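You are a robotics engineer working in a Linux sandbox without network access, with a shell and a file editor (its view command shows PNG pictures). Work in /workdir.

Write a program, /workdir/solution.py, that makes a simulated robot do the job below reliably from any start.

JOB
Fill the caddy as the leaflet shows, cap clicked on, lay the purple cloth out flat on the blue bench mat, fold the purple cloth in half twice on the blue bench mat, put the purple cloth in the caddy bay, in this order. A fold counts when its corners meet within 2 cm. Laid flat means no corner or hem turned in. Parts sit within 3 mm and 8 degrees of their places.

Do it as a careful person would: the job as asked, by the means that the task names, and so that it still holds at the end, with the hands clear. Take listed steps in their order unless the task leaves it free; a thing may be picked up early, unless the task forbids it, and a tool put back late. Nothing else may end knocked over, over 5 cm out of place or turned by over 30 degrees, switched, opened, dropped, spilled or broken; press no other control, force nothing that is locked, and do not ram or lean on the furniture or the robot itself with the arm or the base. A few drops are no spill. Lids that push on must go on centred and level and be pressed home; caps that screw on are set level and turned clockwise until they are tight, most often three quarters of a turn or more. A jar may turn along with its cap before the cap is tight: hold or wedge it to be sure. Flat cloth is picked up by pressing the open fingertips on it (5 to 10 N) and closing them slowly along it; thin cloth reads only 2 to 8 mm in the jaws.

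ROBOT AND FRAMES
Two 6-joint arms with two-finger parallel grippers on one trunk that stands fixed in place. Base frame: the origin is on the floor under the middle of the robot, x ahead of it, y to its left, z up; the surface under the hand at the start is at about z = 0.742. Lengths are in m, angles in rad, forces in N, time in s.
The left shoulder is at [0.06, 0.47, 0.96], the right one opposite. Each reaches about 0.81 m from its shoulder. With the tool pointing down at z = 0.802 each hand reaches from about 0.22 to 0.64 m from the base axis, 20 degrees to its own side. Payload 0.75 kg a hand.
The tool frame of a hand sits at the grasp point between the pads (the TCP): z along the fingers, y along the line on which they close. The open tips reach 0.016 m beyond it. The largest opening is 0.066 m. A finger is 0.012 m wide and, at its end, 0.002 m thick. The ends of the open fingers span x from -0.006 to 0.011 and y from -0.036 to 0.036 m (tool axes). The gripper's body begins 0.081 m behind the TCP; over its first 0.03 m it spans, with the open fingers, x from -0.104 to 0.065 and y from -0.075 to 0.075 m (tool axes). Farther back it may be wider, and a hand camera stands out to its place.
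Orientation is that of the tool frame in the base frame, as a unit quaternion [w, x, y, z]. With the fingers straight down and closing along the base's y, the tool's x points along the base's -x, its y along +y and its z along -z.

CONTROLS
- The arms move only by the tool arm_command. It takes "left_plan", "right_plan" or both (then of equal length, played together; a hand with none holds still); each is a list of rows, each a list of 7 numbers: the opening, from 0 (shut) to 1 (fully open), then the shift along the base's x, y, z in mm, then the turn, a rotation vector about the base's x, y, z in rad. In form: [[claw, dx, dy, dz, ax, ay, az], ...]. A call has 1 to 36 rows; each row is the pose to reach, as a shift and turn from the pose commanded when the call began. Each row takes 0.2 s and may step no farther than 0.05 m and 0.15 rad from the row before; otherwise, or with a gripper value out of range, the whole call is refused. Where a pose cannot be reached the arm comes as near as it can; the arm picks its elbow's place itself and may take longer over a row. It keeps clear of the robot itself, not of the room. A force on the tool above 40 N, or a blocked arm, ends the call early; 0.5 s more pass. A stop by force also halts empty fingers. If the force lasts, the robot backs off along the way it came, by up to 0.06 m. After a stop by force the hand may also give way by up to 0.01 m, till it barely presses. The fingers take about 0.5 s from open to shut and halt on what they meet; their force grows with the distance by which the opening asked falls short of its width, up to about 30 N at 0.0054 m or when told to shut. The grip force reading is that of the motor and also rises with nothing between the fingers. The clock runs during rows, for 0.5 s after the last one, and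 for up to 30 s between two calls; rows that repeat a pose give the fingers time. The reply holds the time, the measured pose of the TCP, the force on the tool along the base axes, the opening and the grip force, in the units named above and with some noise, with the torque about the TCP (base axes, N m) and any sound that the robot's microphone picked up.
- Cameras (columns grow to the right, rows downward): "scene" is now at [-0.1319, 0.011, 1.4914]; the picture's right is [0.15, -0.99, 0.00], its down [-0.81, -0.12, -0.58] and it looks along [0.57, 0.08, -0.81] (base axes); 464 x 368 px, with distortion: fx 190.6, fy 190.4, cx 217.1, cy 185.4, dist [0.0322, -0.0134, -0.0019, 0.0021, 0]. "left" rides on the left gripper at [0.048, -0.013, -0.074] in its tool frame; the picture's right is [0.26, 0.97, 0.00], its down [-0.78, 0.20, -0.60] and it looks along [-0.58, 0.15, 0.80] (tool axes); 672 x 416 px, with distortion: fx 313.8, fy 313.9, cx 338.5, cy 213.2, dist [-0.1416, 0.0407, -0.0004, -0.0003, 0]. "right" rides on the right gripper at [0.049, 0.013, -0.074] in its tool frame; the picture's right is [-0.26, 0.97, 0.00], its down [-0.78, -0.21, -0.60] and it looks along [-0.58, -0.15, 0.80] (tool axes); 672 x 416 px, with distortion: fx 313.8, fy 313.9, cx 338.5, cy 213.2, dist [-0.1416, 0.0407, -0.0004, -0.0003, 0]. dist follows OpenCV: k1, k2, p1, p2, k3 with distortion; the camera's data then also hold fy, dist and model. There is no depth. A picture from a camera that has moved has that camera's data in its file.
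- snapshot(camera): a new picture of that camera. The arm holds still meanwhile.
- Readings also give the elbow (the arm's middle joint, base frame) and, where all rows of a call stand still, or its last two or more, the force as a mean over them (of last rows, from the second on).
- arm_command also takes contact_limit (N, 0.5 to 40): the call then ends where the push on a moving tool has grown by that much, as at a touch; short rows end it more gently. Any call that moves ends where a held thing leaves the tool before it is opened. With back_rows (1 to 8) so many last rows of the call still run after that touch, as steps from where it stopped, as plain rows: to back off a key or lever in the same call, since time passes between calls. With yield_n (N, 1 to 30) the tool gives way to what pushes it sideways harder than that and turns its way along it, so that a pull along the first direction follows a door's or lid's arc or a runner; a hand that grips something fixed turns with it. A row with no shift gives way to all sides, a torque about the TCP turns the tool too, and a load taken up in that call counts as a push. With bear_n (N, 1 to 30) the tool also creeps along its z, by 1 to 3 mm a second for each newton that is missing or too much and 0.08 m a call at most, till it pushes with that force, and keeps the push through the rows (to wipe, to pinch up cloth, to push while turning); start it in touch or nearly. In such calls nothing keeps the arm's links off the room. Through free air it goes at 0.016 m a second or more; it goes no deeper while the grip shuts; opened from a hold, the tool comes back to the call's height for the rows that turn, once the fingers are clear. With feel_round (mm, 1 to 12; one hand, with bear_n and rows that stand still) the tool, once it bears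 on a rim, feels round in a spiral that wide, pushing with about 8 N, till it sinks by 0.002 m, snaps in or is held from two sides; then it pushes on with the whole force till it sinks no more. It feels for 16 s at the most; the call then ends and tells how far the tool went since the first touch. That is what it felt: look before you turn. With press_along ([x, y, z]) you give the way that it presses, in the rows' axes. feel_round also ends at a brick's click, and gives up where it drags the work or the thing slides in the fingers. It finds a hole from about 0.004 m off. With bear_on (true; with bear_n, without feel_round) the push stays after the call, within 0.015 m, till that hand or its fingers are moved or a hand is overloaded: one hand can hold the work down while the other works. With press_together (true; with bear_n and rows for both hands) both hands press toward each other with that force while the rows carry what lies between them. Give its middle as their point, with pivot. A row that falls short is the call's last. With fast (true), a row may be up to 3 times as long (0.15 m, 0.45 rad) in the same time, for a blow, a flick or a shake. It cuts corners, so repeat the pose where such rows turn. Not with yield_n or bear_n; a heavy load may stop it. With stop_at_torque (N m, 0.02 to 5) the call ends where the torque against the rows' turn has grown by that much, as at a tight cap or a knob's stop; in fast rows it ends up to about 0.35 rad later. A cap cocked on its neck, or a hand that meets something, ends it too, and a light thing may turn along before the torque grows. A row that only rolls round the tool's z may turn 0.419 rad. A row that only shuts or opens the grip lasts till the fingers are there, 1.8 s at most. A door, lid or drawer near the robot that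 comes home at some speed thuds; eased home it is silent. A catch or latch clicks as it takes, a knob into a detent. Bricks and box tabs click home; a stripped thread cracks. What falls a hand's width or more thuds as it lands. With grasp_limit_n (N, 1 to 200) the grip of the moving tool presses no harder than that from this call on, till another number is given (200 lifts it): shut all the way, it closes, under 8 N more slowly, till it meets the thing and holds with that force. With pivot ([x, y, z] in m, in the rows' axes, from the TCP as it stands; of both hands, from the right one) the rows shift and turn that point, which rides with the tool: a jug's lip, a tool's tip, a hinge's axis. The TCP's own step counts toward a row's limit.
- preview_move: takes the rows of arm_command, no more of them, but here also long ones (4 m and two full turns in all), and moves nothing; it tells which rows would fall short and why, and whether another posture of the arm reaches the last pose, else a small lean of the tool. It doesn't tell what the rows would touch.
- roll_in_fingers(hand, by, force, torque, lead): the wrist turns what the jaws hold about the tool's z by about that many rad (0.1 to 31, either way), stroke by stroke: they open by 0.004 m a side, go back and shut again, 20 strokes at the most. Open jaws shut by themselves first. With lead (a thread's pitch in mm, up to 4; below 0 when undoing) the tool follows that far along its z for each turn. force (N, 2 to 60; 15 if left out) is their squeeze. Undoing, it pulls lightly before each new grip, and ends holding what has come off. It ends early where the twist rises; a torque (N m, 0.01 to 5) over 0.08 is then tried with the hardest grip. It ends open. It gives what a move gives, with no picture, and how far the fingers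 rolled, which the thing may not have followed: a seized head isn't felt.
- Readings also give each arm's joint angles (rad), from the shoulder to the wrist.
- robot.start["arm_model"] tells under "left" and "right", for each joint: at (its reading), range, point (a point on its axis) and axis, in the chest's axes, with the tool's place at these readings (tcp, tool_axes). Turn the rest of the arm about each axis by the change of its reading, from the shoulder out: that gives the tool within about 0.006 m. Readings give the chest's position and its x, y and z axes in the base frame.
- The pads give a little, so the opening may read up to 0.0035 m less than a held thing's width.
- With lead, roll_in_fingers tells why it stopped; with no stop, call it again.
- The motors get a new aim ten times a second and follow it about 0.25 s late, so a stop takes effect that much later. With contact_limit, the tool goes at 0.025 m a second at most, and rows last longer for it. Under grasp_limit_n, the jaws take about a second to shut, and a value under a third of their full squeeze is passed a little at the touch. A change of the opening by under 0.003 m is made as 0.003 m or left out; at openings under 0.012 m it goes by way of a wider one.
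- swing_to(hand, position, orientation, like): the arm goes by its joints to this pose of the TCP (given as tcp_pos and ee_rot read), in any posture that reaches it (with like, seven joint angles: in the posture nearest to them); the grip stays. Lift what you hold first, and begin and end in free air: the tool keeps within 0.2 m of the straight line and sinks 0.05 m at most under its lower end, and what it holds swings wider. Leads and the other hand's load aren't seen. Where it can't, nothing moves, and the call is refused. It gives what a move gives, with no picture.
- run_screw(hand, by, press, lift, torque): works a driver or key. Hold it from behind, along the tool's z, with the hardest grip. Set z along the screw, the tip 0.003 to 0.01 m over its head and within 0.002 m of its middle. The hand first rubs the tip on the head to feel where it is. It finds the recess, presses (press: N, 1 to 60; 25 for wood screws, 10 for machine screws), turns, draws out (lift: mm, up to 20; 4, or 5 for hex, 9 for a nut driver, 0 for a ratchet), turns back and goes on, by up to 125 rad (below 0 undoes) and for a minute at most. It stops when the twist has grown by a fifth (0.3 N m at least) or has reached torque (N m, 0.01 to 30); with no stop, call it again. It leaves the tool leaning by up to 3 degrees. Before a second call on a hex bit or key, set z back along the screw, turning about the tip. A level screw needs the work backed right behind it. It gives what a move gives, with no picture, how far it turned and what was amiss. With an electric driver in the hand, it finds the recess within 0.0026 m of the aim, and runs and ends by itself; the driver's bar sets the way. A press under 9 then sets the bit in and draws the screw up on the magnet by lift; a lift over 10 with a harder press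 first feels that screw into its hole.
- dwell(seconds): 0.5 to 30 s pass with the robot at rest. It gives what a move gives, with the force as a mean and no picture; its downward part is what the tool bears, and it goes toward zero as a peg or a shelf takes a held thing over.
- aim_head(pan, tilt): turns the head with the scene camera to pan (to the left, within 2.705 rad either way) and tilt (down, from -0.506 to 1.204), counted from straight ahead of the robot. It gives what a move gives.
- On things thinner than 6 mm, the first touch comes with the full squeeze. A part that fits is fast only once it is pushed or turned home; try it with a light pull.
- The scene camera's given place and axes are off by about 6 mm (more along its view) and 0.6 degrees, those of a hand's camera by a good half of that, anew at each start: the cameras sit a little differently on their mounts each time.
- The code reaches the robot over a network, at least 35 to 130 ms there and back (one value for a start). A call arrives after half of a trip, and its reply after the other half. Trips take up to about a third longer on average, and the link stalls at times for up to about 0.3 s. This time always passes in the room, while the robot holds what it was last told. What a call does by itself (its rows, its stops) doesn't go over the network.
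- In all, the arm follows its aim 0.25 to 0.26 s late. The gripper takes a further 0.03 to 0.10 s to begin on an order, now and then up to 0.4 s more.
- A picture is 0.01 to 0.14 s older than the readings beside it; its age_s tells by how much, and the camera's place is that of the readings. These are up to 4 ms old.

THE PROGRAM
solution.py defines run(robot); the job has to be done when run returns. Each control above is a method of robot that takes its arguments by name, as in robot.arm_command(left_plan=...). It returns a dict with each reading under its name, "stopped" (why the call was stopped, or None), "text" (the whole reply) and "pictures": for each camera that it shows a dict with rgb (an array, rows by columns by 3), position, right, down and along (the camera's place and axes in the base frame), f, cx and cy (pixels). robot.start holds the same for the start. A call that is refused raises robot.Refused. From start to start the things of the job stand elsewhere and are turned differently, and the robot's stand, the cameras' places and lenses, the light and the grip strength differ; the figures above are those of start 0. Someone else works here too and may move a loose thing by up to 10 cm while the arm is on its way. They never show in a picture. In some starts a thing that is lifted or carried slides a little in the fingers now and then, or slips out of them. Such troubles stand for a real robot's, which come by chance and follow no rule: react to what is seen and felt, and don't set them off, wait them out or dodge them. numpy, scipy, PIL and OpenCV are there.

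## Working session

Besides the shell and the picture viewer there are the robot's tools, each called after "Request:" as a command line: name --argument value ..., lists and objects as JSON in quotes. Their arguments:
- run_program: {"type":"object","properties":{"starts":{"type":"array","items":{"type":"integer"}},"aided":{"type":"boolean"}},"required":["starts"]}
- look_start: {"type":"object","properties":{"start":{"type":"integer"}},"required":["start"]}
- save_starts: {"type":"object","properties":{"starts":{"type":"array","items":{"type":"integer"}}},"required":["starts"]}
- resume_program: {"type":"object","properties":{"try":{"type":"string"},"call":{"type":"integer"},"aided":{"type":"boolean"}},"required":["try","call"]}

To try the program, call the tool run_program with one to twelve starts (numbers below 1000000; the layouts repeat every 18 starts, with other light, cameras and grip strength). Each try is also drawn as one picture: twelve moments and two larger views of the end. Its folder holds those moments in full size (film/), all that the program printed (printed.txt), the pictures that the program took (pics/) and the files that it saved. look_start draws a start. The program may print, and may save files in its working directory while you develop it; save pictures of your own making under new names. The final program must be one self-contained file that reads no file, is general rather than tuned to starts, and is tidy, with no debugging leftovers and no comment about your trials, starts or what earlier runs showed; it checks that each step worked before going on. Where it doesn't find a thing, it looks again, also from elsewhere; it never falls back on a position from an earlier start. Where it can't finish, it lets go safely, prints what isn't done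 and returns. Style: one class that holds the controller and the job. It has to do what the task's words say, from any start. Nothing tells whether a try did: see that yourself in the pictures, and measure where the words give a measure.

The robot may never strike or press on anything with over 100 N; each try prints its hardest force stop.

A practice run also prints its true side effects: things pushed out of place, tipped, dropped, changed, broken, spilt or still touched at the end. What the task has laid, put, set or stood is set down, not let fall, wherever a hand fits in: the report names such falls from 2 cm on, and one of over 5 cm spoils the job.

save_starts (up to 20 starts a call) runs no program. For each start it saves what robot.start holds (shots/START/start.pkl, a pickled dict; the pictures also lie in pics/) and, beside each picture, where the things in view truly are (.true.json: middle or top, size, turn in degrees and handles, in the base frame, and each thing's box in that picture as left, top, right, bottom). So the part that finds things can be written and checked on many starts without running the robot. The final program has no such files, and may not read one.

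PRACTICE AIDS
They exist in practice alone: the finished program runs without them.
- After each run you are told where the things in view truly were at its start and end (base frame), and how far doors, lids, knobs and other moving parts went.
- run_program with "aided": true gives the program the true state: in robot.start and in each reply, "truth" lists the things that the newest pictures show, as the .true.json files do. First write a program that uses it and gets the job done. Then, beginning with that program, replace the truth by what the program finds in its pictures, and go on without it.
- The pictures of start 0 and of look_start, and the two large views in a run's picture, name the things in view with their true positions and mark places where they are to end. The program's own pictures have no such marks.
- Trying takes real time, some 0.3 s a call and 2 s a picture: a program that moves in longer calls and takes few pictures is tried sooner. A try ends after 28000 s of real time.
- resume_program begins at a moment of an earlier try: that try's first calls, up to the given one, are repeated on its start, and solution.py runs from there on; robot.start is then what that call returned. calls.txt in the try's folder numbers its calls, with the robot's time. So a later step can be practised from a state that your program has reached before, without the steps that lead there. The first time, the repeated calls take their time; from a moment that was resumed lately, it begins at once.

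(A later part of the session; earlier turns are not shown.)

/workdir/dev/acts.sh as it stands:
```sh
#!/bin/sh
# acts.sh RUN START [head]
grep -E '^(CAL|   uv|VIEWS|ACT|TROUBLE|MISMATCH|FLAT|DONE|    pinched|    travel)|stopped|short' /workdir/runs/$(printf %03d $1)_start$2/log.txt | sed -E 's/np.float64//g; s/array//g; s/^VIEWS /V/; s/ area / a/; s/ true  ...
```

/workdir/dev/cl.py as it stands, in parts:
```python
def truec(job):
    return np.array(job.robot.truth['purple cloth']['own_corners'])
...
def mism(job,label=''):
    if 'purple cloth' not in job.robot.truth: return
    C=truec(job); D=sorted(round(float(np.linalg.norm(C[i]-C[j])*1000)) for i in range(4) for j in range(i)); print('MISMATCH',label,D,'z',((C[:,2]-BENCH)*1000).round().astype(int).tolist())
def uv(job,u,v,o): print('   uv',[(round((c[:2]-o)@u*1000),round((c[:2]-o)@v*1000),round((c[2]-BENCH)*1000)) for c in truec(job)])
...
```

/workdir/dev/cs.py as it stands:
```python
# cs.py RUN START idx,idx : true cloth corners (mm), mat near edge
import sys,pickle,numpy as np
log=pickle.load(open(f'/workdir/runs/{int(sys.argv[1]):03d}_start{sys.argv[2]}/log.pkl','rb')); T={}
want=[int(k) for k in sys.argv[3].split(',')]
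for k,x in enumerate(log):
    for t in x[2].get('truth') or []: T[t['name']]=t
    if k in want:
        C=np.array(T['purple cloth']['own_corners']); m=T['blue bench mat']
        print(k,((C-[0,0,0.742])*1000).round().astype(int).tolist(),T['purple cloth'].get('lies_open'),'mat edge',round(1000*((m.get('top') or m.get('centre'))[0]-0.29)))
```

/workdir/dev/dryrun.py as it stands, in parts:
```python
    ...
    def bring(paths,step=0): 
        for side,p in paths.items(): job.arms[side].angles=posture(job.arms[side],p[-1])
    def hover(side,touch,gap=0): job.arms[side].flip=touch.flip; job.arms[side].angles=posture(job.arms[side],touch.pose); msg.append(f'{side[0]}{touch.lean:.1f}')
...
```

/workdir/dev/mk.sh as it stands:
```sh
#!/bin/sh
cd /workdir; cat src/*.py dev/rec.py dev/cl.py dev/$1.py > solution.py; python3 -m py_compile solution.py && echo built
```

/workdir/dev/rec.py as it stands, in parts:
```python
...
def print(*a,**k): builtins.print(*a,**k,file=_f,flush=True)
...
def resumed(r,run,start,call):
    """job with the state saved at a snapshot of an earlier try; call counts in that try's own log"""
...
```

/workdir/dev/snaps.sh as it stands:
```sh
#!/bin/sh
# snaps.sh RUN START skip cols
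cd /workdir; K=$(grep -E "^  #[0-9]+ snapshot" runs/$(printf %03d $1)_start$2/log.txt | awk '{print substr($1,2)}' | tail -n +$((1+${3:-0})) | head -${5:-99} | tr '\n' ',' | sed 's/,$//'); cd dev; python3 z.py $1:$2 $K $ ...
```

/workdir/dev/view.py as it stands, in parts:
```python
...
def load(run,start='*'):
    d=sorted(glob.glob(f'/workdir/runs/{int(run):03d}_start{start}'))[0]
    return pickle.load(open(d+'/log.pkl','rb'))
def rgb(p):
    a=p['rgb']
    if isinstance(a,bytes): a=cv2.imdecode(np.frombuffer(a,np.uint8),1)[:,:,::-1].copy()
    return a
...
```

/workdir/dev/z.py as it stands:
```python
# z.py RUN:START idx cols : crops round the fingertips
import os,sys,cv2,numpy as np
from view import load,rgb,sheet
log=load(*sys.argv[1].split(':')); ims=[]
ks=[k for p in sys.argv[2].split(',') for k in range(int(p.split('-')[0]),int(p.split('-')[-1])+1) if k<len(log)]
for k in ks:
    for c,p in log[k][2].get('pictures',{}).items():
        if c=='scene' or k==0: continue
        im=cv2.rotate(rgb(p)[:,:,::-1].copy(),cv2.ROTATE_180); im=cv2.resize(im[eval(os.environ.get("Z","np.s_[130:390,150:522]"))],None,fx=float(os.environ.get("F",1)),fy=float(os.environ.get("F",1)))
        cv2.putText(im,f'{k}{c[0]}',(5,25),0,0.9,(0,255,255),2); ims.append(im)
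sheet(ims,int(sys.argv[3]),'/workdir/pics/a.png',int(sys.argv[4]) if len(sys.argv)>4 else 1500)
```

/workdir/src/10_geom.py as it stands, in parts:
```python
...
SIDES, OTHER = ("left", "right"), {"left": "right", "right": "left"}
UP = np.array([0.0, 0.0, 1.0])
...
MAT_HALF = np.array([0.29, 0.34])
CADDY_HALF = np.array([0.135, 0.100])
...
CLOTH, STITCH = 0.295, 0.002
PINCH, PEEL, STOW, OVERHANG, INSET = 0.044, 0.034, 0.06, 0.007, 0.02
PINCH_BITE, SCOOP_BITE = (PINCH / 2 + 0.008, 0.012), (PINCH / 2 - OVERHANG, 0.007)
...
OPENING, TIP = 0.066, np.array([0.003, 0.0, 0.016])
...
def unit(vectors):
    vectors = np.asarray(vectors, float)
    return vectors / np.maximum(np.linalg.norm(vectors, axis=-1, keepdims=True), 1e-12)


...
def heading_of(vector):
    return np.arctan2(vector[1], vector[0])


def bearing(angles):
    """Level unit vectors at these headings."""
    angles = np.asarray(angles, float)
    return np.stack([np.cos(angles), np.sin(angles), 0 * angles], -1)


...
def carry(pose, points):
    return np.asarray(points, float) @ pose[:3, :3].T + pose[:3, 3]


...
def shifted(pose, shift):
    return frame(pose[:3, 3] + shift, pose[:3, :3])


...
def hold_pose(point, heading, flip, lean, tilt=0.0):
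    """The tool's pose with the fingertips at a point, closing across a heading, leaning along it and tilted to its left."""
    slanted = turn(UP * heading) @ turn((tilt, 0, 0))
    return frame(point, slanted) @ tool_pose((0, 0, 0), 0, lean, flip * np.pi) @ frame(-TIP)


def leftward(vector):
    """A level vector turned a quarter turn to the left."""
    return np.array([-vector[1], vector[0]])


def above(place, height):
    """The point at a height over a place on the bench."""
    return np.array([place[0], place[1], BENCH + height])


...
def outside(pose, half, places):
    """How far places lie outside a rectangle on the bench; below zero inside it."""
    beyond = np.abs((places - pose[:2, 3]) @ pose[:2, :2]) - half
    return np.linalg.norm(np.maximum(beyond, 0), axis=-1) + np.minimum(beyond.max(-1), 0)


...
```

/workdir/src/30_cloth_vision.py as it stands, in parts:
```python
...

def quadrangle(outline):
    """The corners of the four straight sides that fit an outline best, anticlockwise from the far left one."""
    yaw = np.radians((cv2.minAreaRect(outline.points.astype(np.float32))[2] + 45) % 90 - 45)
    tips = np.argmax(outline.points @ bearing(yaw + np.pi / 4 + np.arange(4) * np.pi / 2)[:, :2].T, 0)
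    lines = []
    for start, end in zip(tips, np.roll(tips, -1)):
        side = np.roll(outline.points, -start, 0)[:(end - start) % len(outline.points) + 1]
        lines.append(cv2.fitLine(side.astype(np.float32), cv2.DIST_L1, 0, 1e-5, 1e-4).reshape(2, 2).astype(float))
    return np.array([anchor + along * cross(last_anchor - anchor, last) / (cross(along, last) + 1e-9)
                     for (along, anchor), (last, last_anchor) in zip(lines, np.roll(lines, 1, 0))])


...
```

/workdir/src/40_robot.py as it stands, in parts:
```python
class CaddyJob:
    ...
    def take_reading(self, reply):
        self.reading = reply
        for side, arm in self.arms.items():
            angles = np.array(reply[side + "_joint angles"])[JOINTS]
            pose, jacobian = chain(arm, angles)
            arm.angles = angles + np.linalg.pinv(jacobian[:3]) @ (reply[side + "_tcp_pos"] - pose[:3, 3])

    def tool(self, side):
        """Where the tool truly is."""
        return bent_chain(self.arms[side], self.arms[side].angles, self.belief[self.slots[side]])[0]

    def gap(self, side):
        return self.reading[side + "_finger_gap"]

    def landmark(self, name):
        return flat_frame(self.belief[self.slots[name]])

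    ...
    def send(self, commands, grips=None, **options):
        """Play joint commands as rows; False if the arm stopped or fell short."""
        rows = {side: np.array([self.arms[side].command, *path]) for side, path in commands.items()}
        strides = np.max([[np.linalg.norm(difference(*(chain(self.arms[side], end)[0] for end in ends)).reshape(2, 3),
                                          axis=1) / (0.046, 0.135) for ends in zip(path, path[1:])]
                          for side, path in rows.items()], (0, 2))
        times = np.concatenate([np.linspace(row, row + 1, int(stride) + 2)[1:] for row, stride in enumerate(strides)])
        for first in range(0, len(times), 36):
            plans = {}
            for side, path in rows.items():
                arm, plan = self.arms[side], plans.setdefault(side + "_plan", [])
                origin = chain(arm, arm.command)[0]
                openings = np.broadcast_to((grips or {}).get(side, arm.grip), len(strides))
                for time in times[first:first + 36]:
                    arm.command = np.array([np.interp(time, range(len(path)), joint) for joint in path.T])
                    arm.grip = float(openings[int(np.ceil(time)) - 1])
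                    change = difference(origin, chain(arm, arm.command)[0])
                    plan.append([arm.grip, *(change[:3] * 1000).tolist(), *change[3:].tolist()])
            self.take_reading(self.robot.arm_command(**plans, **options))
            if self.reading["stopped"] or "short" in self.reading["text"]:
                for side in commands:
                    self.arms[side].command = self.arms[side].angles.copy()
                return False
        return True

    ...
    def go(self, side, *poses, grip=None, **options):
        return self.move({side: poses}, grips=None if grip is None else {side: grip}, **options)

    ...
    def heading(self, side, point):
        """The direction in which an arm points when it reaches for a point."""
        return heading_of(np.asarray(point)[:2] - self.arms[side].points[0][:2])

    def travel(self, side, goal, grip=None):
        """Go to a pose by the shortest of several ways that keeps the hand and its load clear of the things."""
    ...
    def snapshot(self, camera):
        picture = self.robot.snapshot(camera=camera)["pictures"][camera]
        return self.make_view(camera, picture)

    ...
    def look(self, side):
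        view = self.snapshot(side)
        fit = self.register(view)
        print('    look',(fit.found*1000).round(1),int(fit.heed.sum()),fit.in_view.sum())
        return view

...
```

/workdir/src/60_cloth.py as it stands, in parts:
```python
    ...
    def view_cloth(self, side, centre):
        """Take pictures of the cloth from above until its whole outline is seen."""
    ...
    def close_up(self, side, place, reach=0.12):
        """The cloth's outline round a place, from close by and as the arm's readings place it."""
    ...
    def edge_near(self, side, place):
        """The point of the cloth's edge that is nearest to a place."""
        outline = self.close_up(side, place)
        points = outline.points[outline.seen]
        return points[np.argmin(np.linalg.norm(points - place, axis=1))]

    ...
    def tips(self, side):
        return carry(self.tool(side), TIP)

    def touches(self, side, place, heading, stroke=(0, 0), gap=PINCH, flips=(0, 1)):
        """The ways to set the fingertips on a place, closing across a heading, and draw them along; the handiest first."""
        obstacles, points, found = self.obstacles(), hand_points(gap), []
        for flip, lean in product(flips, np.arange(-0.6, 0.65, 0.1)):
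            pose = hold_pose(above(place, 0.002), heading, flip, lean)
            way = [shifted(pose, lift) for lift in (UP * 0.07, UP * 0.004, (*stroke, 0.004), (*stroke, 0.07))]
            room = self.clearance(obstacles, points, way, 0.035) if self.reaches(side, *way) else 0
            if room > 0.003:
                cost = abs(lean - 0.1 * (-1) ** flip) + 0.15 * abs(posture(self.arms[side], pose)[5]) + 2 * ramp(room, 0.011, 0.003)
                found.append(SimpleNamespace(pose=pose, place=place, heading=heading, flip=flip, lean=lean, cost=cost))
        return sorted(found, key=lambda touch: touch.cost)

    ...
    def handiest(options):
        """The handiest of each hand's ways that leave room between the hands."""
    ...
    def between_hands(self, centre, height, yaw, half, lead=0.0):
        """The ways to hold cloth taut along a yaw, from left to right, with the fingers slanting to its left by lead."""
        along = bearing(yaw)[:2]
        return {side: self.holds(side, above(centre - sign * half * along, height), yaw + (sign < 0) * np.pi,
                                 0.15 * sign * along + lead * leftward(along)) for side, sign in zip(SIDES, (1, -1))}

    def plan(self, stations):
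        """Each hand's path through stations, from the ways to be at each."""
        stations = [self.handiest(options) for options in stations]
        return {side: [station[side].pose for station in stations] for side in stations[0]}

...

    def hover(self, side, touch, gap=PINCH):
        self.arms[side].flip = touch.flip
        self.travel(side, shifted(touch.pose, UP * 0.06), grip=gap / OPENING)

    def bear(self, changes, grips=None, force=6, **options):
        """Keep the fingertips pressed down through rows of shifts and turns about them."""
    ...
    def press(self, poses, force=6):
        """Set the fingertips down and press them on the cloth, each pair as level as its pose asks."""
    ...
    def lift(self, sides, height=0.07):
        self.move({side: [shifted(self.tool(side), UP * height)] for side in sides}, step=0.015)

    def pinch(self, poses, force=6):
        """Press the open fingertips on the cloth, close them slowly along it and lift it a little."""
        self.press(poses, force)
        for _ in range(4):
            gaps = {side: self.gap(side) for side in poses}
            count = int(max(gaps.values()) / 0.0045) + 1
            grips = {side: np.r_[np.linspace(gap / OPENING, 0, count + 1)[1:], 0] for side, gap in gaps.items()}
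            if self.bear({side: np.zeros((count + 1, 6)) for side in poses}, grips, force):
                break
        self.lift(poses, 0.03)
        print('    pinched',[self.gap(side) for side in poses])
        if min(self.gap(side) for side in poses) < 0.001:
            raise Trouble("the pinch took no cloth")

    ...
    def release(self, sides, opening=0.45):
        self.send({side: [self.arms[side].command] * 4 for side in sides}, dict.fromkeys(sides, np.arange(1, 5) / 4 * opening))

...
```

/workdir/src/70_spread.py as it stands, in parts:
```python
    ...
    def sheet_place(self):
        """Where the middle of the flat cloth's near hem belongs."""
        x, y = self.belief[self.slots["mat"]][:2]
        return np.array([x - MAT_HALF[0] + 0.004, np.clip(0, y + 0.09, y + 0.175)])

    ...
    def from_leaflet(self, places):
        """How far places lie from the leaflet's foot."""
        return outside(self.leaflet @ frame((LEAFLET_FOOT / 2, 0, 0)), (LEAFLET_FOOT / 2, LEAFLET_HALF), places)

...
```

```bash
cd /workdir; cat > dev/e49.py <<'E'
def halve(job,touches,centre,yaw,end,end_yaw):
    half=np.linalg.norm(carry(touches["left"].pose,TIP)-carry(touches["right"].pose,TIP))/2
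    out=leftward(bearing(end_yaw)[:2])
    st=[job.between_hands(centre+s*(end-0.185*out-centre),0.16-0.015*s,yaw+s*(end_yaw-yaw),half) for s in np.linspace(0,1,4)]
    st+=[job.between_hands(end-back*out,h,end_yaw,half,lead) for back,h,lead in ((0.18,0.135,0),(0.11,0.107,0),(0.035,0.04,-0.3),(0,0.018,-0.3))]
    return job.plan(st)
def main(r):
    job=resumed(r,79,1,113); job.take_reading(r.start)
    M=job.tips('right')[:2]; job.release(['right']); job.lift(['right'])
    C=truec(job)[:,:2]; along=unit(C[[0,3]].mean(0)-C[[1,2]].mean(0)); across=-leftward(along); H=C.mean(0)
    K=H+across*((M-H)@across+0.010); print('ACT width',(K-H)@across)
    GL=0.064
    touches=job.handiest({'left':job.touches('left',H+0.018*across,heading_of(across),gap=GL,flips=[0]),'right':job.touches('right',K-0.016*across,heading_of(-across),flips=[0])})
    job.hover('left',touches['left'],GL); job.hover('right',touches['right'])
    paths=halve(job,touches,(H+K)/2,heading_of(across),np.array([0.43,-0.03]),-np.pi/2)
    job.pinch({s:t.pose for s,t in touches.items()},force=7); uv(job,along,across,H); job.look('left')
    job.bring({s:p[:1] for s,p in paths.items()}); uv(job,along,across,H); job.snapshot('scene')
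    job.bring({s:p[1:] for s,p in paths.items()}); mism(job,'laid')
    job.release(SIDES); job.lift(SIDES); mism(job,'released'); job.view_cloth('left',np.array([0.37,-0.03]))
E
sh dev/mk.sh e49
```

```text
built
```

Request:
resume_program --try "079_start1" --call 113 --aided true

```text
start 1: the program ran to its end; ended at 362 s after 20 calls; force stops 0; side effects: none; picture: runs/080_start1/film.png
truly, at the start (base frame, m): screen cleaner bottle middle [0.648, -0.327, 0.791], turned -80.0 degrees; swab tube middle [0.531, -0.343, 0.784], turned -100.0 degrees; dust brush middle [0.499, -0.453, 0.793], turned -108.0 degrees; spray cap middle [0.611, -0.434, 0.756], turned 99.0 degrees; purple cloth middle [0.441, 0.315, 0.755], its own corners [[0.45, 0.382, 0.748], [0.411, 0.316, 0.741], [0.44, 0.197, 0.741], [0.53, 0.372, 0.741]], 24% lying open; blue bench mat top [0.455, -0.15, 0.742], turned -90.0 degrees; caddy bay top [0.301, -0.335, 0.746], turned -90.0 degrees; cleaning caddy middle [0.335, -0.335, 0.757], turned -90.0 degrees; slim battery middle [0.53, -0.665, 0.756], turned -90.0 degrees
truly, at the end (base frame, m): screen cleaner bottle middle [0.648, -0.327, 0.791], turned -80.0 degrees; swab tube middle [0.531, -0.343, 0.784], turned -100.0 degrees; dust brush middle [0.499, -0.453, 0.793], turned -108.0 degrees; spray cap middle [0.611, -0.434, 0.756], turned 99.0 degrees; purple cloth middle [0.364, -0.025, 0.747], its own corners [[0.311, 0.053, 0.744], [0.308, 0.052, 0.751], [0.285, 0.044, 0.746], [0.288, 0.034, 0.745]], 27% lying open; blue bench mat top [0.455, -0.15, 0.742], turned -90.0 degrees; caddy bay top [0.301, -0.335, 0.746], turned -90.0 degrees; cleaning caddy middle [0.335, -0.335, 0.757], turned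 -90.0 degrees; back cover middle [0.385, -0.755, 0.748], turned -95.0 degrees; slim battery middle [0.53, -0.665, 0.756], turned -90.0 degrees; leaflet middle [0.69, -0.021, 0.875], turned -98.0 degrees; main board middle [0.53, -0.755, 0.756], turned -90.0 degrees; board rest middle [0.53, -0.755, 0.747], turned -90.0 degrees
```

```bash
cd /workdir; sh dev/acts.sh 80 1 99 120; sh dev/snaps.sh 80 1 0 4; python3 - <<'E'
import cv2,sys
sys.path.insert(0,'/workdir/dev')
from view import load,rgb
log=load('80','1'); ims=[]
for k,x in enumerate(log):
    if x[0]=='snapshot':
        (c,p),=x[2]['pictures'].items(); im=rgb(p)[:,:,::-1]
        im=cv2.resize(im[60:260,110:340],(478,416)) if c=='scene' else cv2.rotate(im[:,80:600].copy(),cv2.ROTATE_180)
        ims.append(im)
cv2.imwrite('/workdir/pics/a.png',cv2.resize(cv2.hconcat(ims[:4]),None,fx=0.8,fy=0.8))
E
```

```text
width 0.14163484585804123|p [0.0062, 0.002]|   uv [(114, -14, 6), (-103, -8, 2), (-125, -5, 1), (133, 0, 1)]|   uv [(0, -12, 46), (-12, 2, 52), (-12, -4, 26), (-7, 3, 28)]|MISMATCH laid [7, 11, 27, 28, 30, 30] z [2, 9, 5, 3]|MISMATCH released [8, 10, 25, 28, 28, 30] z [2, 9, 4, 3]
V18,20 a0.27 t0.27|
```

View /workdir/pics/a.png

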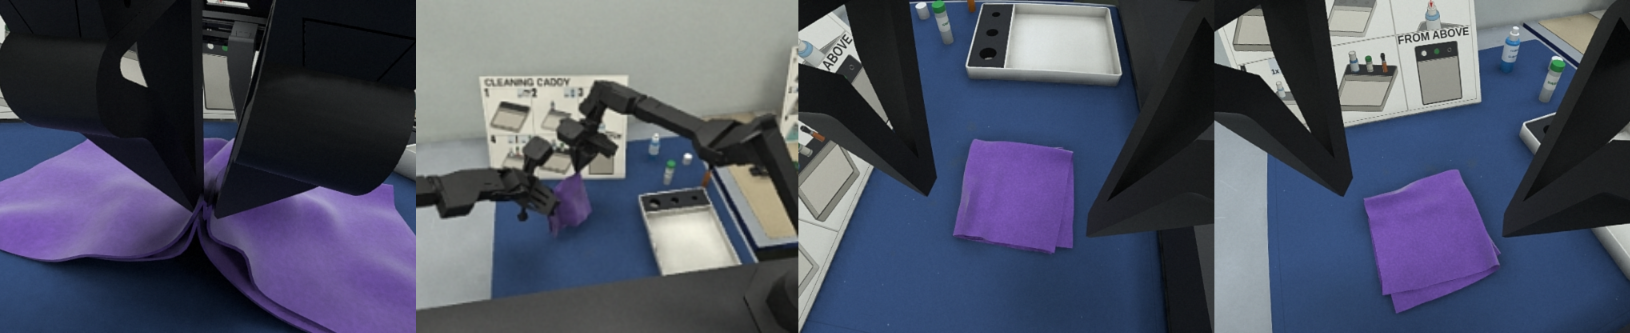

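```bash
cd /workdir; cat > dev/e50.py <<'E'
def main(r):
    job=resumed(r,80,1,RES); job.take_reading(r.start)
    C0=truec(job)[:,:2]; along=unit(C0[[0,3]].mean(0)-C0[[1,2]].mean(0))
    def show(tag): print('ACT',tag,round(job.gap('left')*1000,1),((truec(job)[[0,1,3,2],:2]-C0[[0,1,3,2]])@along*[-1000,1000,-1000,1000]).round().astype(int).tolist())
    job.press({'left':shifted(job.tool('left'),-0.06*UP)},F); show('pressed')
    for g in (0.048,0.032,0.016,0.0):
        job.bear({'left':np.zeros((N,6))},{'left':np.linspace(job.gap('left'),g,N+1)[1:]/OPENING},F); show('c')
    job.lift(['left'],0.03); show('lift')
E
awk '/^  #([0-9]|10) /' runs/080_start1/log.txt | sed -E 's/F=\[[^]]*\] //g; s/ w=[0-9.]+//; s/arm_command //; s/, .press_along.*//' | cut -c1-120; head -3 runs/080_start1/calls.txt | cut -c1-100; tail -22 runs/080_start1/calls.txt | head -6| cut -c1-100
```

```text
  #1 t=295.2 r n=4 p=[0.3685, -0.1601, 0.7782] gap=0.0296 gf=0.1  
  #2 t=297.2 r n=7 p=[0.3699, -0.1595, 0.8478] gap=0.0296 gf=0.0  
  #3 t=302.7 l n=22 p=[0.3788, 0.0244, 0.8273] gap=0.0638 gf=0.0  
  #4 t=307.7 r n=21 p=[0.4585, -0.0653, 0.8181] gap=0.0436 gf=0.0  
  #5 t=313.9 l n=6 p=[0.3753, 0.0251, 0.7791] gap=0.0638 gf=0.1 r n=6 p=[0.4582, -0.068, 0.7798] gap=0.0436 gf=0.0  
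  #6 t=315.7 l n=6 p=[0.3784, 0.0221, 0.7642] gap=0.0637 gf=0.0 r n=6 p=[0.4605, -0.0655, 0.7643] gap=0.0442 gf=1.2  
  #7 t=317.1 l n=4 p=[0.3786, 0.0221, 0.7643] gap=0.0637 gf=0.0 r n=4 p=[0.4604, -0.0654, 0.7644] gap=0.0442 gf=1.5 {'be
  #8 t=326.0 l n=16 p=[0.3837, 0.0222, 0.764] gap=0.0063 gf=13.4 r n=16 p=[0.4617, -0.063, 0.7645] gap=0.0043 gf=6.9 {'b
  #9 t=327.6 l n=5 p=[0.3829, 0.0237, 0.7911] gap=0.0062 gf=12.5 r n=5 p=[0.4597, -0.0646, 0.7865] gap=0.002 gf=23.9  
  #10 snapshot {'camera': 'left'}
1 3.6 s arm_command
2 3.6 s snapshot
3 10.1 s arm_command
112 291.4 s arm_command
113 293.4 s arm_command
114 295.2 s arm_command
115 297.2 s arm_command
116 302.7 s arm_command
117 307.7 s arm_command
```

```bash
cd /workdir; (echo "RES,F,N=4,16,4"; cat dev/e50.py) > dev/e50x.py; sh dev/mk.sh e50x
```

```text
built
```

Request:
resume_program --try "080_start1" --call 117 --aided true

```text
start 1: the program ran to its end; ended at 322 s after 9 calls; force stops 0; side effects: cc cloth is still touched; picture: runs/081_start1/film.png
truly, at the start (base frame, m): screen cleaner bottle middle [0.648, -0.327, 0.791], turned -80.0 degrees; swab tube middle [0.531, -0.343, 0.784], turned -100.0 degrees; dust brush middle [0.499, -0.453, 0.793], turned -108.0 degrees; spray cap middle [0.611, -0.434, 0.756], turned 99.0 degrees; purple cloth middle [0.441, 0.315, 0.755], its own corners [[0.45, 0.382, 0.748], [0.411, 0.316, 0.741], [0.44, 0.197, 0.741], [0.53, 0.372, 0.741]], 24% lying open; blue bench mat top [0.455, -0.15, 0.742], turned -90.0 degrees; caddy bay top [0.301, -0.335, 0.746], turned -90.0 degrees; cleaning caddy middle [0.335, -0.335, 0.757], turned -90.0 degrees; slim battery middle [0.53, -0.665, 0.756], turned -90.0 degrees
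truly, at the end (base frame, m): screen cleaner bottle middle [0.648, -0.327, 0.791], turned -80.0 degrees; swab tube middle [0.531, -0.343, 0.784], turned -100.0 degrees; purple cloth middle [0.414, -0.02, 0.745], its own corners [[0.448, 0.131, 0.747], [0.274, -0.058, 0.744], [0.26, -0.078, 0.743], [0.474, 0.13, 0.743]], 52% lying open; blue bench mat top [0.455, -0.15, 0.742], turned -90.0 degrees; caddy bay top [0.301, -0.335, 0.746], turned -90.0 degrees; leaflet middle [0.69, -0.021, 0.875], turned -98.0 degrees; cleaning caddy middle [0.335, -0.335, 0.757], turned -90.0 degrees
```

```bash
cd /workdir; sh dev/acts.sh 81 1 99 120; (echo "RES,F,N=4,5,4"; cat dev/e50.py) > dev/e50x.py; sh dev/mk.sh e50x
```

```text
pressed 63.6 [3, 1, 0, 0]|c 48.2 [3, 2, 0, 0]|c 30.6 [3, 4, 0, 0]|c 14.6 [11, 8, 0, 0]|c 2.2 [20, 16, 0, 0]|lift 2.2 [20, 17, 0, 0]|
built
```

Request:
resume_program --try "080_start1" --call 117 --aided true

```text
start 1: the program ran to its end; ended at 322 s after 8 calls; force stops 0; side effects: cc cloth is still touched; picture: runs/082_start1/film.png
truly, at the start (base frame, m): screen cleaner bottle middle [0.648, -0.327, 0.791], turned -80.0 degrees; swab tube middle [0.531, -0.343, 0.784], turned -100.0 degrees; dust brush middle [0.499, -0.453, 0.793], turned -108.0 degrees; spray cap middle [0.611, -0.434, 0.756], turned 99.0 degrees; purple cloth middle [0.441, 0.315, 0.755], its own corners [[0.45, 0.382, 0.748], [0.411, 0.316, 0.741], [0.44, 0.197, 0.741], [0.53, 0.372, 0.741]], 24% lying open; blue bench mat top [0.455, -0.15, 0.742], turned -90.0 degrees; caddy bay top [0.301, -0.335, 0.746], turned -90.0 degrees; cleaning caddy middle [0.335, -0.335, 0.757], turned -90.0 degrees; slim battery middle [0.53, -0.665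, 0.756], turned -90.0 degrees
truly, at the end (base frame, m): screen cleaner bottle middle [0.648, -0.327, 0.791], turned -80.0 degrees; swab tube middle [0.531, -0.343, 0.784], turned -100.0 degrees; purple cloth middle [0.415, -0.014, 0.747], its own corners [[0.46, 0.137, 0.747], [0.278, -0.032, 0.743], [0.261, -0.073, 0.743], [0.474, 0.13, 0.743]], 50% lying open; blue bench mat top [0.455, -0.15, 0.742], turned -90.0 degrees; caddy bay top [0.301, -0.335, 0.746], turned -90.0 degrees; leaflet middle [0.69, -0.021, 0.875], turned -98.0 degrees; cleaning caddy middle [0.335, -0.335, 0.757], turned -90.0 degrees
```

```bash
cd /workdir; sh dev/acts.sh 82 1 99 120
```

```text
pressed 63.6 [0, 1, 0, 0]|c 48.2 [0, 3, 0, 1]|c 30.6 [1, 11, 0, 1]|c 14.5 [3, 20, 0, 4]|c 2.2 [6, 30, 0, 4]|lift 2.2 [7, 38, 0, 4]|
```

```bash
cd /workdir; python3 - <<'E'
s=open('dev/e49.py').read()
s=s.replace("GL=0.064","GL,GR=0.056,0.064").replace("heading_of(-across),flips=[0])","heading_of(-across),gap=GR,flips=[0])").replace("job.hover('right',touches['right'])","job.hover('right',touches['right'],GR)").replace("job.snapshot('scene')","")
open('dev/e49.py','w').write(s)
E
sh dev/mk.sh e49
```

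```text
built
```

Request:
resume_program --try "079_start1" --call 113 --aided true

```text
start 1: the program ran to its end; ended at 362 s after 19 calls; force stops 0; side effects: none; picture: runs/083_start1/film.png
truly, at the start (base frame, m): screen cleaner bottle middle [0.648, -0.327, 0.791], turned -80.0 degrees; swab tube middle [0.531, -0.343, 0.784], turned -100.0 degrees; dust brush middle [0.499, -0.453, 0.793], turned -108.0 degrees; spray cap middle [0.611, -0.434, 0.756], turned 99.0 degrees; purple cloth middle [0.441, 0.315, 0.755], its own corners [[0.45, 0.382, 0.748], [0.411, 0.316, 0.741], [0.44, 0.197, 0.741], [0.53, 0.372, 0.741]], 24% lying open; blue bench mat top [0.455, -0.15, 0.742], turned -90.0 degrees; caddy bay top [0.301, -0.335, 0.746], turned -90.0 degrees; cleaning caddy middle [0.335, -0.335, 0.757], turned -90.0 degrees; slim battery middle [0.53, -0.665, 0.756], turned -90.0 degrees
truly, at the end (base frame, m): screen cleaner bottle middle [0.648, -0.327, 0.791], turned -80.0 degrees; swab tube middle [0.531, -0.343, 0.784], turned -100.0 degrees; dust brush middle [0.499, -0.453, 0.793], turned -108.0 degrees; spray cap middle [0.611, -0.434, 0.756], turned 99.0 degrees; purple cloth middle [0.356, -0.065, 0.752], its own corners [[0.291, 0.03, 0.75], [0.312, 0.002, 0.745], [0.312, -0.13, 0.749], [0.332, -0.059, 0.743]], 32% lying open; blue bench mat top [0.455, -0.15, 0.742], turned -90.0 degrees; caddy bay top [0.301, -0.335, 0.746], turned -90.0 degrees; cleaning caddy middle [0.335, -0.335, 0.757], turned -90.0 degrees; back cover middle [0.385, -0.755, 0.748], turned -95.0 degrees; slim battery middle [0.53, -0.665, 0.756], turned -90.0 degrees; main board middle [0.53, -0.755, 0.756], turned -90.0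 degrees; board rest middle [0.53, -0.755, 0.747], turned -90.0 degrees
```

```bash
cd /workdir; sh dev/acts.sh 83 1 99 120
```

```text
width 0.14163484585804123|p [0.0025, 0.0025]|   uv [(128, -3, 6), (-108, 8, 3), (-146, 21, 1), (143, 8, 1)]|   uv [(15, 0, 28), (6, 25, 56), (-65, 144, 1), (53, 83, 1)]|MISMATCH laid [35, 63, 74, 97, 131, 160] z [8, 3, 7, 1]|MISMATCH released [35, 64, 74, 98, 132, 161] z [8, 3, 7, 1]
V17,19 a0.33 t0.32|
```

```bash
cd /workdir; mkdir -p old/src10; cp src/*.py old/src10/; cat > src/80_fold.py <<'E'

    # ------------------------------------------------------------ folding

    def folding_place(self):
        """Where the cloth folded once suits both hands best: the middle of its crease, and the crease's heading."""
        angle, x, y = (grid.ravel() for grid in np.meshgrid(
            np.arange(0.3, 1.1, 0.05), np.arange(0.3, 0.6, 0.005), np.arange(-0.25, 0.15, 0.005)))
        along, across = np.c_[np.sin(angle), np.cos(angle)], np.c_[np.cos(angle), -np.sin(angle)]

        def spot(far, wide):
            return np.c_[x, y] + (far * along + wide * across) * CLOTH / 2

        def reach(side, far, wide):
            return np.linalg.norm(spot(far, wide) - self.arms[side].points[0][:2], axis=1)
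        margins = [spot(-1, -1)[:, 0] - 0.24, 0.66 - reach("left", 0.9, 0), 0.58 - reach("right", 0, 0), 0.57 - reach("left", 0, -1),
                   self.from_leaflet(spot(1, 0)) - 0.005, self.from_leaflet(spot(1.4, -0.5)),
                   np.linalg.norm(spot(-1, 0.5) - self.parts["bottle"][:2, 3], axis=1) - 0.09]
        for far in (-1, 0, 1):
            margins += [-outside(self.landmark("mat"), MAT_HALF, spot(far, wide)) for wide in (-1, 0)]
            margins += [outside(self.landmark("caddy"), CADDY_HALF, spot(min(far, 0), 0)) - 0.025]
        best = np.argmin(np.exp(-np.array(margins) / 0.008).sum(0) + 0.5 * (angle - 0.75) ** 2)
        return spot(0, 0)[best], heading_of(-along[best])

    def halve(self, ends, inset, lean, crease, end_yaw):
        """Lift the cloth by both ends of a line across it and lay it down doubled along that line, hems first."""
        inward = {side: unit(ends[OTHER[side]] - ends[side]) for side in SIDES}
        touches = self.handiest({side: self.touches(side, ends[side] + inset * inward[side], heading_of(inward[side]), flips=[0], lean=lean)
                                 for side in SIDES})
        for side in SIDES:
            self.hover(side, touches[side])
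            shift = (self.edge_near(side, ends[side]) - ends[side]) @ inward[side] * inward[side]
            touches[side].pose = shifted(touches[side].pose, (*shift, 0))
        print('ACT leans',[round(t.lean,1) for t in touches.values()])
        left, right = (carry(touches[side].pose, TIP)[:2] for side in SIDES)
        half, centre, yaw, ahead = np.linalg.norm(right - left) / 2, (left + right) / 2, heading_of(right - left), leftward(bearing(end_yaw))
        stations = [self.between_hands(centre + share * (crease - 0.197 * ahead - centre), 0.16 - 0.015 * share, yaw + share * (end_yaw - yaw), half)
                    for share in np.linspace(0, 1, 4)]
        stations += [self.between_hands(crease - back * ahead, height, end_yaw, half, lead)
                     for back, height, lead in ((0.192, 0.135, 0), (0.122, 0.107, 0), (0.047, 0.04, -0.3), (0.012, 0.018, -0.3))]
        paths = self.plan(stations)
        self.pinch({side: touch.pose for side, touch in touches.items()})
        uv(self,leftward(inward['left']),inward['left'],self.tips('left')[:2]); self.look('left')
        self.bring(paths)
        self.cloth = crease - CLOTH / 4 * ahead
        self.release(SIDES)
        self.lift(SIDES)
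        uv(self,ahead,bearing(end_yaw)[:2],crease); mism(self)

    def fold_once(self, corners):
        """Fold the sheet so that the hem of its lower layer shows, for the fingers to take."""
        ends = (corners[[0, 3]] + corners[[1, 2]]) / 2 + LEDGE / 2 * unit(corners[1] - corners[0])
        crease, yaw = self.folding_place()
        self.halve(dict(zip(SIDES, ends)), 0.014, 0.1, crease, yaw)
        return leftward(bearing(yaw))

    def fold_again(self, ahead):
        """Fold the doubled cloth, whose crease lies ahead of its hems."""
        outline = self.view_cloth("left", self.cloth)
        corners = quadrangle(outline, heading_of(ahead))
        print('ACT sides',(np.linalg.norm(corners - np.roll(corners, 1, 0), axis=1)*1000).round())
        near = self.sheet_place()
        self.halve({"left": corners[[1, 2]].mean(0), "right": corners[[0, 3]].mean(0)}, 0.005, 0.3,
                   np.array([max(near[0] + 0.03, 0.29) + CLOTH / 2, near[1]]), -np.pi / 2)
E
python3 - <<'E'
import re
def sub(f,a,b):
    s=open(f).read(); assert a in s,(f,a); open(f,'w').write(s.replace(a,b))
sub('src/10_geom.py','PINCH, PEEL, STOW, OVERHANG, INSET = 0.044, 0.034, 0.06, 0.007, 0.02','PINCH, STOW, OVERHANG, LEDGE = 0.044, 0.06, 0.007, 0.01')
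sub('src/60_cloth.py','gap=PINCH, flips=(0, 1)):\n        """The ways to set','gap=PINCH, flips=(0, 1), lean=0.1):\n        """The ways to set')
sub('src/60_cloth.py','''        for flip, lean in product(flips, np.arange(-0.6, 0.65, 0.1)):
            pose = hold_pose(above(place, 0.002), heading, flip, lean)''','''        for flip, slant in product(flips, np.arange(-0.6, 0.65, 0.1)):
            pose = hold_pose(above(place, 0.002), heading, flip, slant)''')
sub('src/60_cloth.py','cost = abs(lean - 0.1 * (-1) ** flip)','cost = abs(slant - lean * (-1) ** flip)')
sub('src/60_cloth.py','flip=flip, lean=lean, cost=cost','flip=flip, lean=slant, cost=cost')
sub('src/30_cloth_vision.py','''def quadrangle(outline):
    """The corners of the four straight sides that fit an outline best, anticlockwise from the far left one."""
    yaw = np.radians((cv2.minAreaRect(outline.points.astype(np.float32))[2] + 45) % 90 - 45)''','''def quadrangle(outline, heading=0.0):
    """The corners of the four straight sides that fit an outline best, anticlockwise from the far left one along a heading."""
    yaw = heading + (np.radians(cv2.minAreaRect(outline.points.astype(np.float32))[2] + 45) - heading) % (np.pi / 2) - np.pi / 4''')
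E
grep -n "^TIP\|TIP =" src/10_geom.py
cat > dev/e51.py <<'E'
def main(r):
    job=resumed(r,79,1,100); job.take_reading(r.start)
    C=truec(job)[:,:2]; S=C[[3,0,1,2]]
    job.fold_again(job.fold_once(S)); o=job.view_cloth('left',job.cloth); q=quadrangle(o); print('ACT sides',(np.linalg.norm(q-np.roll(q,1,0),axis=1)*1000).round())
E
sh dev/mk.sh e51
```

```text
44:OPENING, TIP = 0.066, np.array([0.003, 0.0, 0.016])
built
```

Request:
resume_program --try "079_start1" --call 100 --aided true

```text
start 1: the program ran to its end; ended at 344 s after 29 calls; force stops 0; side effects: none; picture: runs/084_start1/film.png
truly, at the start (base frame, m): screen cleaner bottle middle [0.648, -0.327, 0.791], turned -80.0 degrees; swab tube middle [0.531, -0.343, 0.784], turned -100.0 degrees; dust brush middle [0.499, -0.453, 0.793], turned -108.0 degrees; spray cap middle [0.611, -0.434, 0.756], turned 99.0 degrees; purple cloth middle [0.441, 0.315, 0.755], its own corners [[0.45, 0.382, 0.748], [0.411, 0.316, 0.741], [0.44, 0.197, 0.741], [0.53, 0.372, 0.741]], 24% lying open; blue bench mat top [0.455, -0.15, 0.742], turned -90.0 degrees; caddy bay top [0.301, -0.335, 0.746], turned -90.0 degrees; cleaning caddy middle [0.335, -0.335, 0.757], turned -90.0 degrees; slim battery middle [0.53, -0.665, 0.756], turned -90.0 degrees
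truly, at the end (base frame, m): screen cleaner bottle middle [0.648, -0.327, 0.791], turned -80.0 degrees; swab tube middle [0.531, -0.343, 0.784], turned -100.0 degrees; purple cloth middle [0.398, -0.027, 0.744], its own corners [[0.414, 0.133, 0.749], [0.278, -0.126, 0.744], [0.277, -0.137, 0.743], [0.397, 0.13, 0.743]], 50% lying open; blue bench mat top [0.455, -0.15, 0.742], turned -90.0 degrees; caddy bay top [0.301, -0.335, 0.746], turned -90.0 degrees; leaflet middle [0.69, -0.021, 0.875], turned -98.0 degrees; cleaning caddy middle [0.335, -0.335, 0.757], turned -90.0 degrees
<run_path>.Trouble: the pinch took no cloth
```

```bash
cd /workdir; sh dev/acts.sh 84 1 99 120; tail -3 runs/084_start1/log.txt | cut -c1-200
```

```text
leans [(0.1), (0.1)]|#8 HL|p [0.0027, 0.0024]|   uv [(-112, -28, 5), (-131, 269, 1), (129, 281, 1), (129, -16, 1)]|   uv [(-127, -156, 6), (-149, 140, 2), (-146, 150, 1), (-143, -145, 1)]|MISMATCH  [11, 20, 285, 295, 297, 307] z [6, 2, 1, 1]
V18,20 a0.52 t0.52|sides [301 150 304 152.]|leans [(0.5), (0.4)]|p [0.0, 0.0]|
  File "solution.py", line 1305, in pinch
    raise Trouble("the pinch took no cloth")
<run_path>.Trouble: the pinch took no cloth
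```

```bash
cd /workdir; awk '/^  #(2[0-9]) /' runs/084_start1/log.txt | sed -E 's/F=\[[^]]*\] //g; s/ w=[0-9.]+//; s/arm_command //; s/, .press_along.*//' | cut -c1-140; grep down runs/084_start1/log.txt; cd dev; python3 cs.py 84 1 20,29; Z="np.s_[:,:]" python3 z.py 84:1 2,4,22,24 2 1400
```

```text
  #20 snapshot {'camera': 'left'}
  #21 t=323.3 l n=14 p=[0.3268, 0.018, 0.8229] gap=0.044 gf=0.1  
  #22 snapshot {'camera': 'left'}
  #23 t=329.6 r n=25 p=[0.454, -0.0794, 0.8096] gap=0.0437 gf=0.0  
  #24 snapshot {'camera': 'right'}
  #25 t=334.0 l n=5 p=[0.3288, 0.0155, 0.7767] gap=0.044 gf=0.1 r n=5 p=[0.454, -0.0715, 0.7787] gap=0.0437 gf=0.0  
  #26 t=335.9 l n=6 p=[0.3291, 0.0143, 0.7619] gap=0.0431 gf=0.1 r n=6 p=[0.4549, -0.0702, 0.7634] gap=0.0443 gf=1.1  
  #27 t=337.3 l n=4 p=[0.3293, 0.0135, 0.7618] gap=0.044 gf=0.1 r n=4 p=[0.4552, -0.0697, 0.7636] gap=0.0443 gf=1.5 {'bear_n': 6
  #28 t=342.0 l n=11 p=[0.3317, 0.0122, 0.7619] gap=0.0 gf=19.0 r n=11 p=[0.4579, -0.0696, 0.7634] gap=0.0 gf=18.7 {'bear_n': 6
  #29 t=343.6 l n=5 p=[0.3315, 0.0113, 0.7951] gap=0.0 gf=18.6 r n=5 p=[0.4593, -0.0698, 0.79] gap=0.0 gf=19.1  
     down [array([-0.3, -0.2, -3.2]), array([ 0.9,  1. , -0.8])]
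     down [array([-0.2,  0.4, -0.8]), array([-0.3,  2.1, -0.1])]
20 [[418, 133, 6], [257, -116, 2], [255, -127, 1], [399, 131, 1]] 0.52 mat edge 165
29 [[414, 133, 7], [278, -126, 2], [277, -137, 1], [397, 130, 1]] 0.5 mat edge 165
```

View /workdir/pics/a.png

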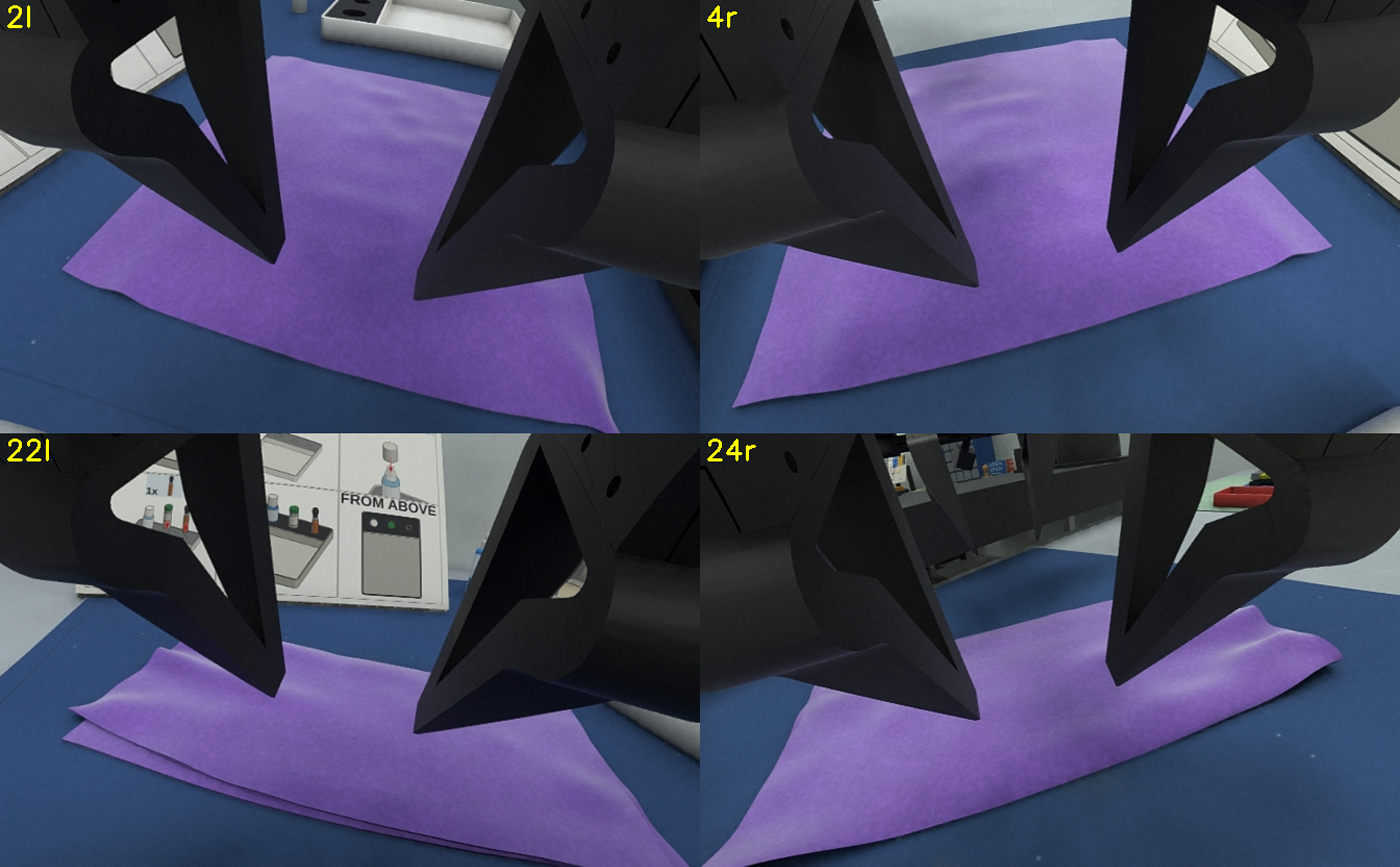

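```bash
cd /workdir; python3 - <<'E'
def sub(f,a,b):
    s=open(f).read(); assert a in s,(f,a); open(f,'w').write(s.replace(a,b))
sub('src/80_fold.py','''    def halve(self, ends, inset, lean, crease, end_yaw):
        """Lift the cloth by both ends of a line across it and lay it down doubled along that line, hems first."""
        inward = {side: unit(ends[OTHER[side]] - ends[side]) for side in SIDES}
        touches = self.handiest({side: self.touches(side, ends[side] + inset * inward[side], heading_of(inward[side]), flips=[0], lean=lean)
                                 for side in SIDES})
        for side in SIDES:
            self.hover(side, touches[side])
            shift = (self.edge_near(side, ends[side]) - ends[side]) @ inward[side] * inward[side]
            touches[side].pose = shifted(touches[side].pose, (*shift, 0))
''','''    def aim_at_middle(self, side, touch, edge):
        """Go over an edge's middle and correct the touch: along the edge from a height that shows its ends, then across it."""
        middle, along = edge.mean(0), unit(edge[1] - edge[0])
        self.hover(side, touch, height=0.085)
        outline = self.close_up(side, middle, 0.19)
        beyond = [(outline.points[outline.seen & (np.linalg.norm(outline.points - end, axis=1) < 0.04)] - end) @ along * sign
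                  for end, sign in zip(edge, (-1, 1))]
        print('ACT ends',[(len(b),len(b) and round(np.percentile(b,80)*1000,1)) for b in beyond])
        if min(map(len, beyond)) > 25:
            touch.pose = shifted(touch.pose, (*along * (np.percentile(beyond[1], 80) - np.percentile(beyond[0], 80)) / 2, 0))
        self.go(side, shifted(touch.pose, UP * 0.025))
        across = (self.edge_near(side, middle) - middle) @ leftward(along)
        print('ACT across',round(across*1000,1))
        touch.pose = shifted(touch.pose, (*leftward(along) * across, 0))

    def halve(self, corners, offset, insets, lean, crease, end_yaw):
        """Lift the cloth by the middles of its left and right edges and lay it down doubled, hems first."""
        edges = {"left": corners[:2], "right": corners[:1:-1]}
        inward = {side: unit((edges[OTHER[side]] - edges[side]).sum(0)) for side in SIDES}
        touches = self.handiest({side: self.touches(side, edges[side].mean(0) + offset + inset * inward[side], heading_of(inward[side]),
                                                    flips=[0], lean=lean) for side, inset in zip(SIDES, insets)})
        for side in SIDES:
            self.aim_at_middle(side, touches[side], edges[side])
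''')
sub('src/80_fold.py','''        ends = (corners[[0, 3]] + corners[[1, 2]]) / 2 + LEDGE / 2 * unit(corners[1] - corners[0])
        crease, yaw = self.folding_place()
        self.halve(dict(zip(SIDES, ends)), 0.014, 0.1, crease, yaw)
''','''        crease, yaw = self.folding_place()
        self.halve(corners, LEDGE / 2 * unit(corners[1] - corners[0]), (0.014, 0.014), 0.1, crease, yaw)
''')
sub('src/80_fold.py','''self.halve({"left": corners[[1, 2]].mean(0), "right": corners[[0, 3]].mean(0)}, 0.005, 0.3,
                   np.array(''','''self.halve(np.roll(corners, -1, 0), 0, (0.009, 0.013), 0.45, np.array(''')
sub('src/60_cloth.py','''gap=PINCH):
        self.arms[side].flip = touch.flip
        self.travel(side, shifted(touch.pose, UP * 0.06)''','''gap=PINCH, height=0.06):
        self.arms[side].flip = touch.flip
        self.travel(side, shifted(touch.pose, UP * height)''')
sub('src/60_cloth.py','''        self.press(poses, force)
        for _ in range(4):''','''        self.press(poses, force)
        if getattr(self,'peek',0): [self.snapshot(s) for s in poses]
        for _ in range(4):''')
sub('dev/e51.py','job.fold_again(job.fold_once(S));','a=job.fold_once(S); job.peek=1; job.fold_again(a);')
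E
sh dev/mk.sh e51
```

```text
built
```

Request:
resume_program --try "079_start1" --call 100 --aided true

```text
start 1: the program ran to its end; ended at 319 s after 25 calls; force stops 0; side effects: none; picture: runs/085_start1/film.png
truly, at the start (base frame, m): screen cleaner bottle middle [0.648, -0.327, 0.791], turned -80.0 degrees; swab tube middle [0.531, -0.343, 0.784], turned -100.0 degrees; dust brush middle [0.499, -0.453, 0.793], turned -108.0 degrees; spray cap middle [0.611, -0.434, 0.756], turned 99.0 degrees; purple cloth middle [0.441, 0.315, 0.755], its own corners [[0.45, 0.382, 0.748], [0.411, 0.316, 0.741], [0.44, 0.197, 0.741], [0.53, 0.372, 0.741]], 24% lying open; blue bench mat top [0.455, -0.15, 0.742], turned -90.0 degrees; caddy bay top [0.301, -0.335, 0.746], turned -90.0 degrees; cleaning caddy middle [0.335, -0.335, 0.757], turned -90.0 degrees; slim battery middle [0.53, -0.665, 0.756], turned -90.0 degrees
truly, at the end (base frame, m): screen cleaner bottle middle [0.648, -0.327, 0.791], turned -80.0 degrees; swab tube middle [0.531, -0.343, 0.784], turned -100.0 degrees; dust brush middle [0.499, -0.453, 0.793], turned -108.0 degrees; spray cap middle [0.611, -0.434, 0.756], turned 99.0 degrees; purple cloth middle [0.392, -0.029, 0.744], its own corners [[0.418, 0.134, 0.748], [0.258, -0.113, 0.744], [0.255, -0.126, 0.743], [0.407, 0.13, 0.743]], 52% lying open; blue bench mat top [0.455, -0.15, 0.742], turned -90.0 degrees; caddy bay top [0.301, -0.335, 0.746], turned -90.0 degrees; cleaning caddy middle [0.335, -0.335, 0.757], turned -90.0 degrees; leaflet middle [0.69, -0.021, 0.875], turned -98.0 degrees; back cover middle [0.385, -0.755, 0.748], turned -95.0 degrees; slim battery middle [0.53, -0.665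, 0.756], turned -90.0 degrees; board rest middle [0.53, -0.755, 0.747], turned -90.0 degrees
<run_path>.Trouble: the cloth is not where it was
```

```bash
cd /workdir; sh dev/acts.sh 85 1 99 120; sh dev/snaps.sh 85 1 7 4
```

```text
ends [(40, (0.3)), (14, (-2.8))]|across -1.8|ends [(40, (2.3)), (39, (-3.1))]|across 1.4|leans [(0.1), (0.1)]|p [0.0027, 0.0028]|   uv [(-108, -21, 6), (-127, 271, 1), (124, 286, 1), (126, -11, 1)]|   uv [(-128, -157, 6), (-150, 137, 2), (-146, 149, 1), (-136, -148, 1)]|MISMATCH  [13, 13, 285, 294, 298, 307] z [6, 2, 1, 1]
V21,23 a0.52 t0.52|sides [300 149 305 152.]|
```

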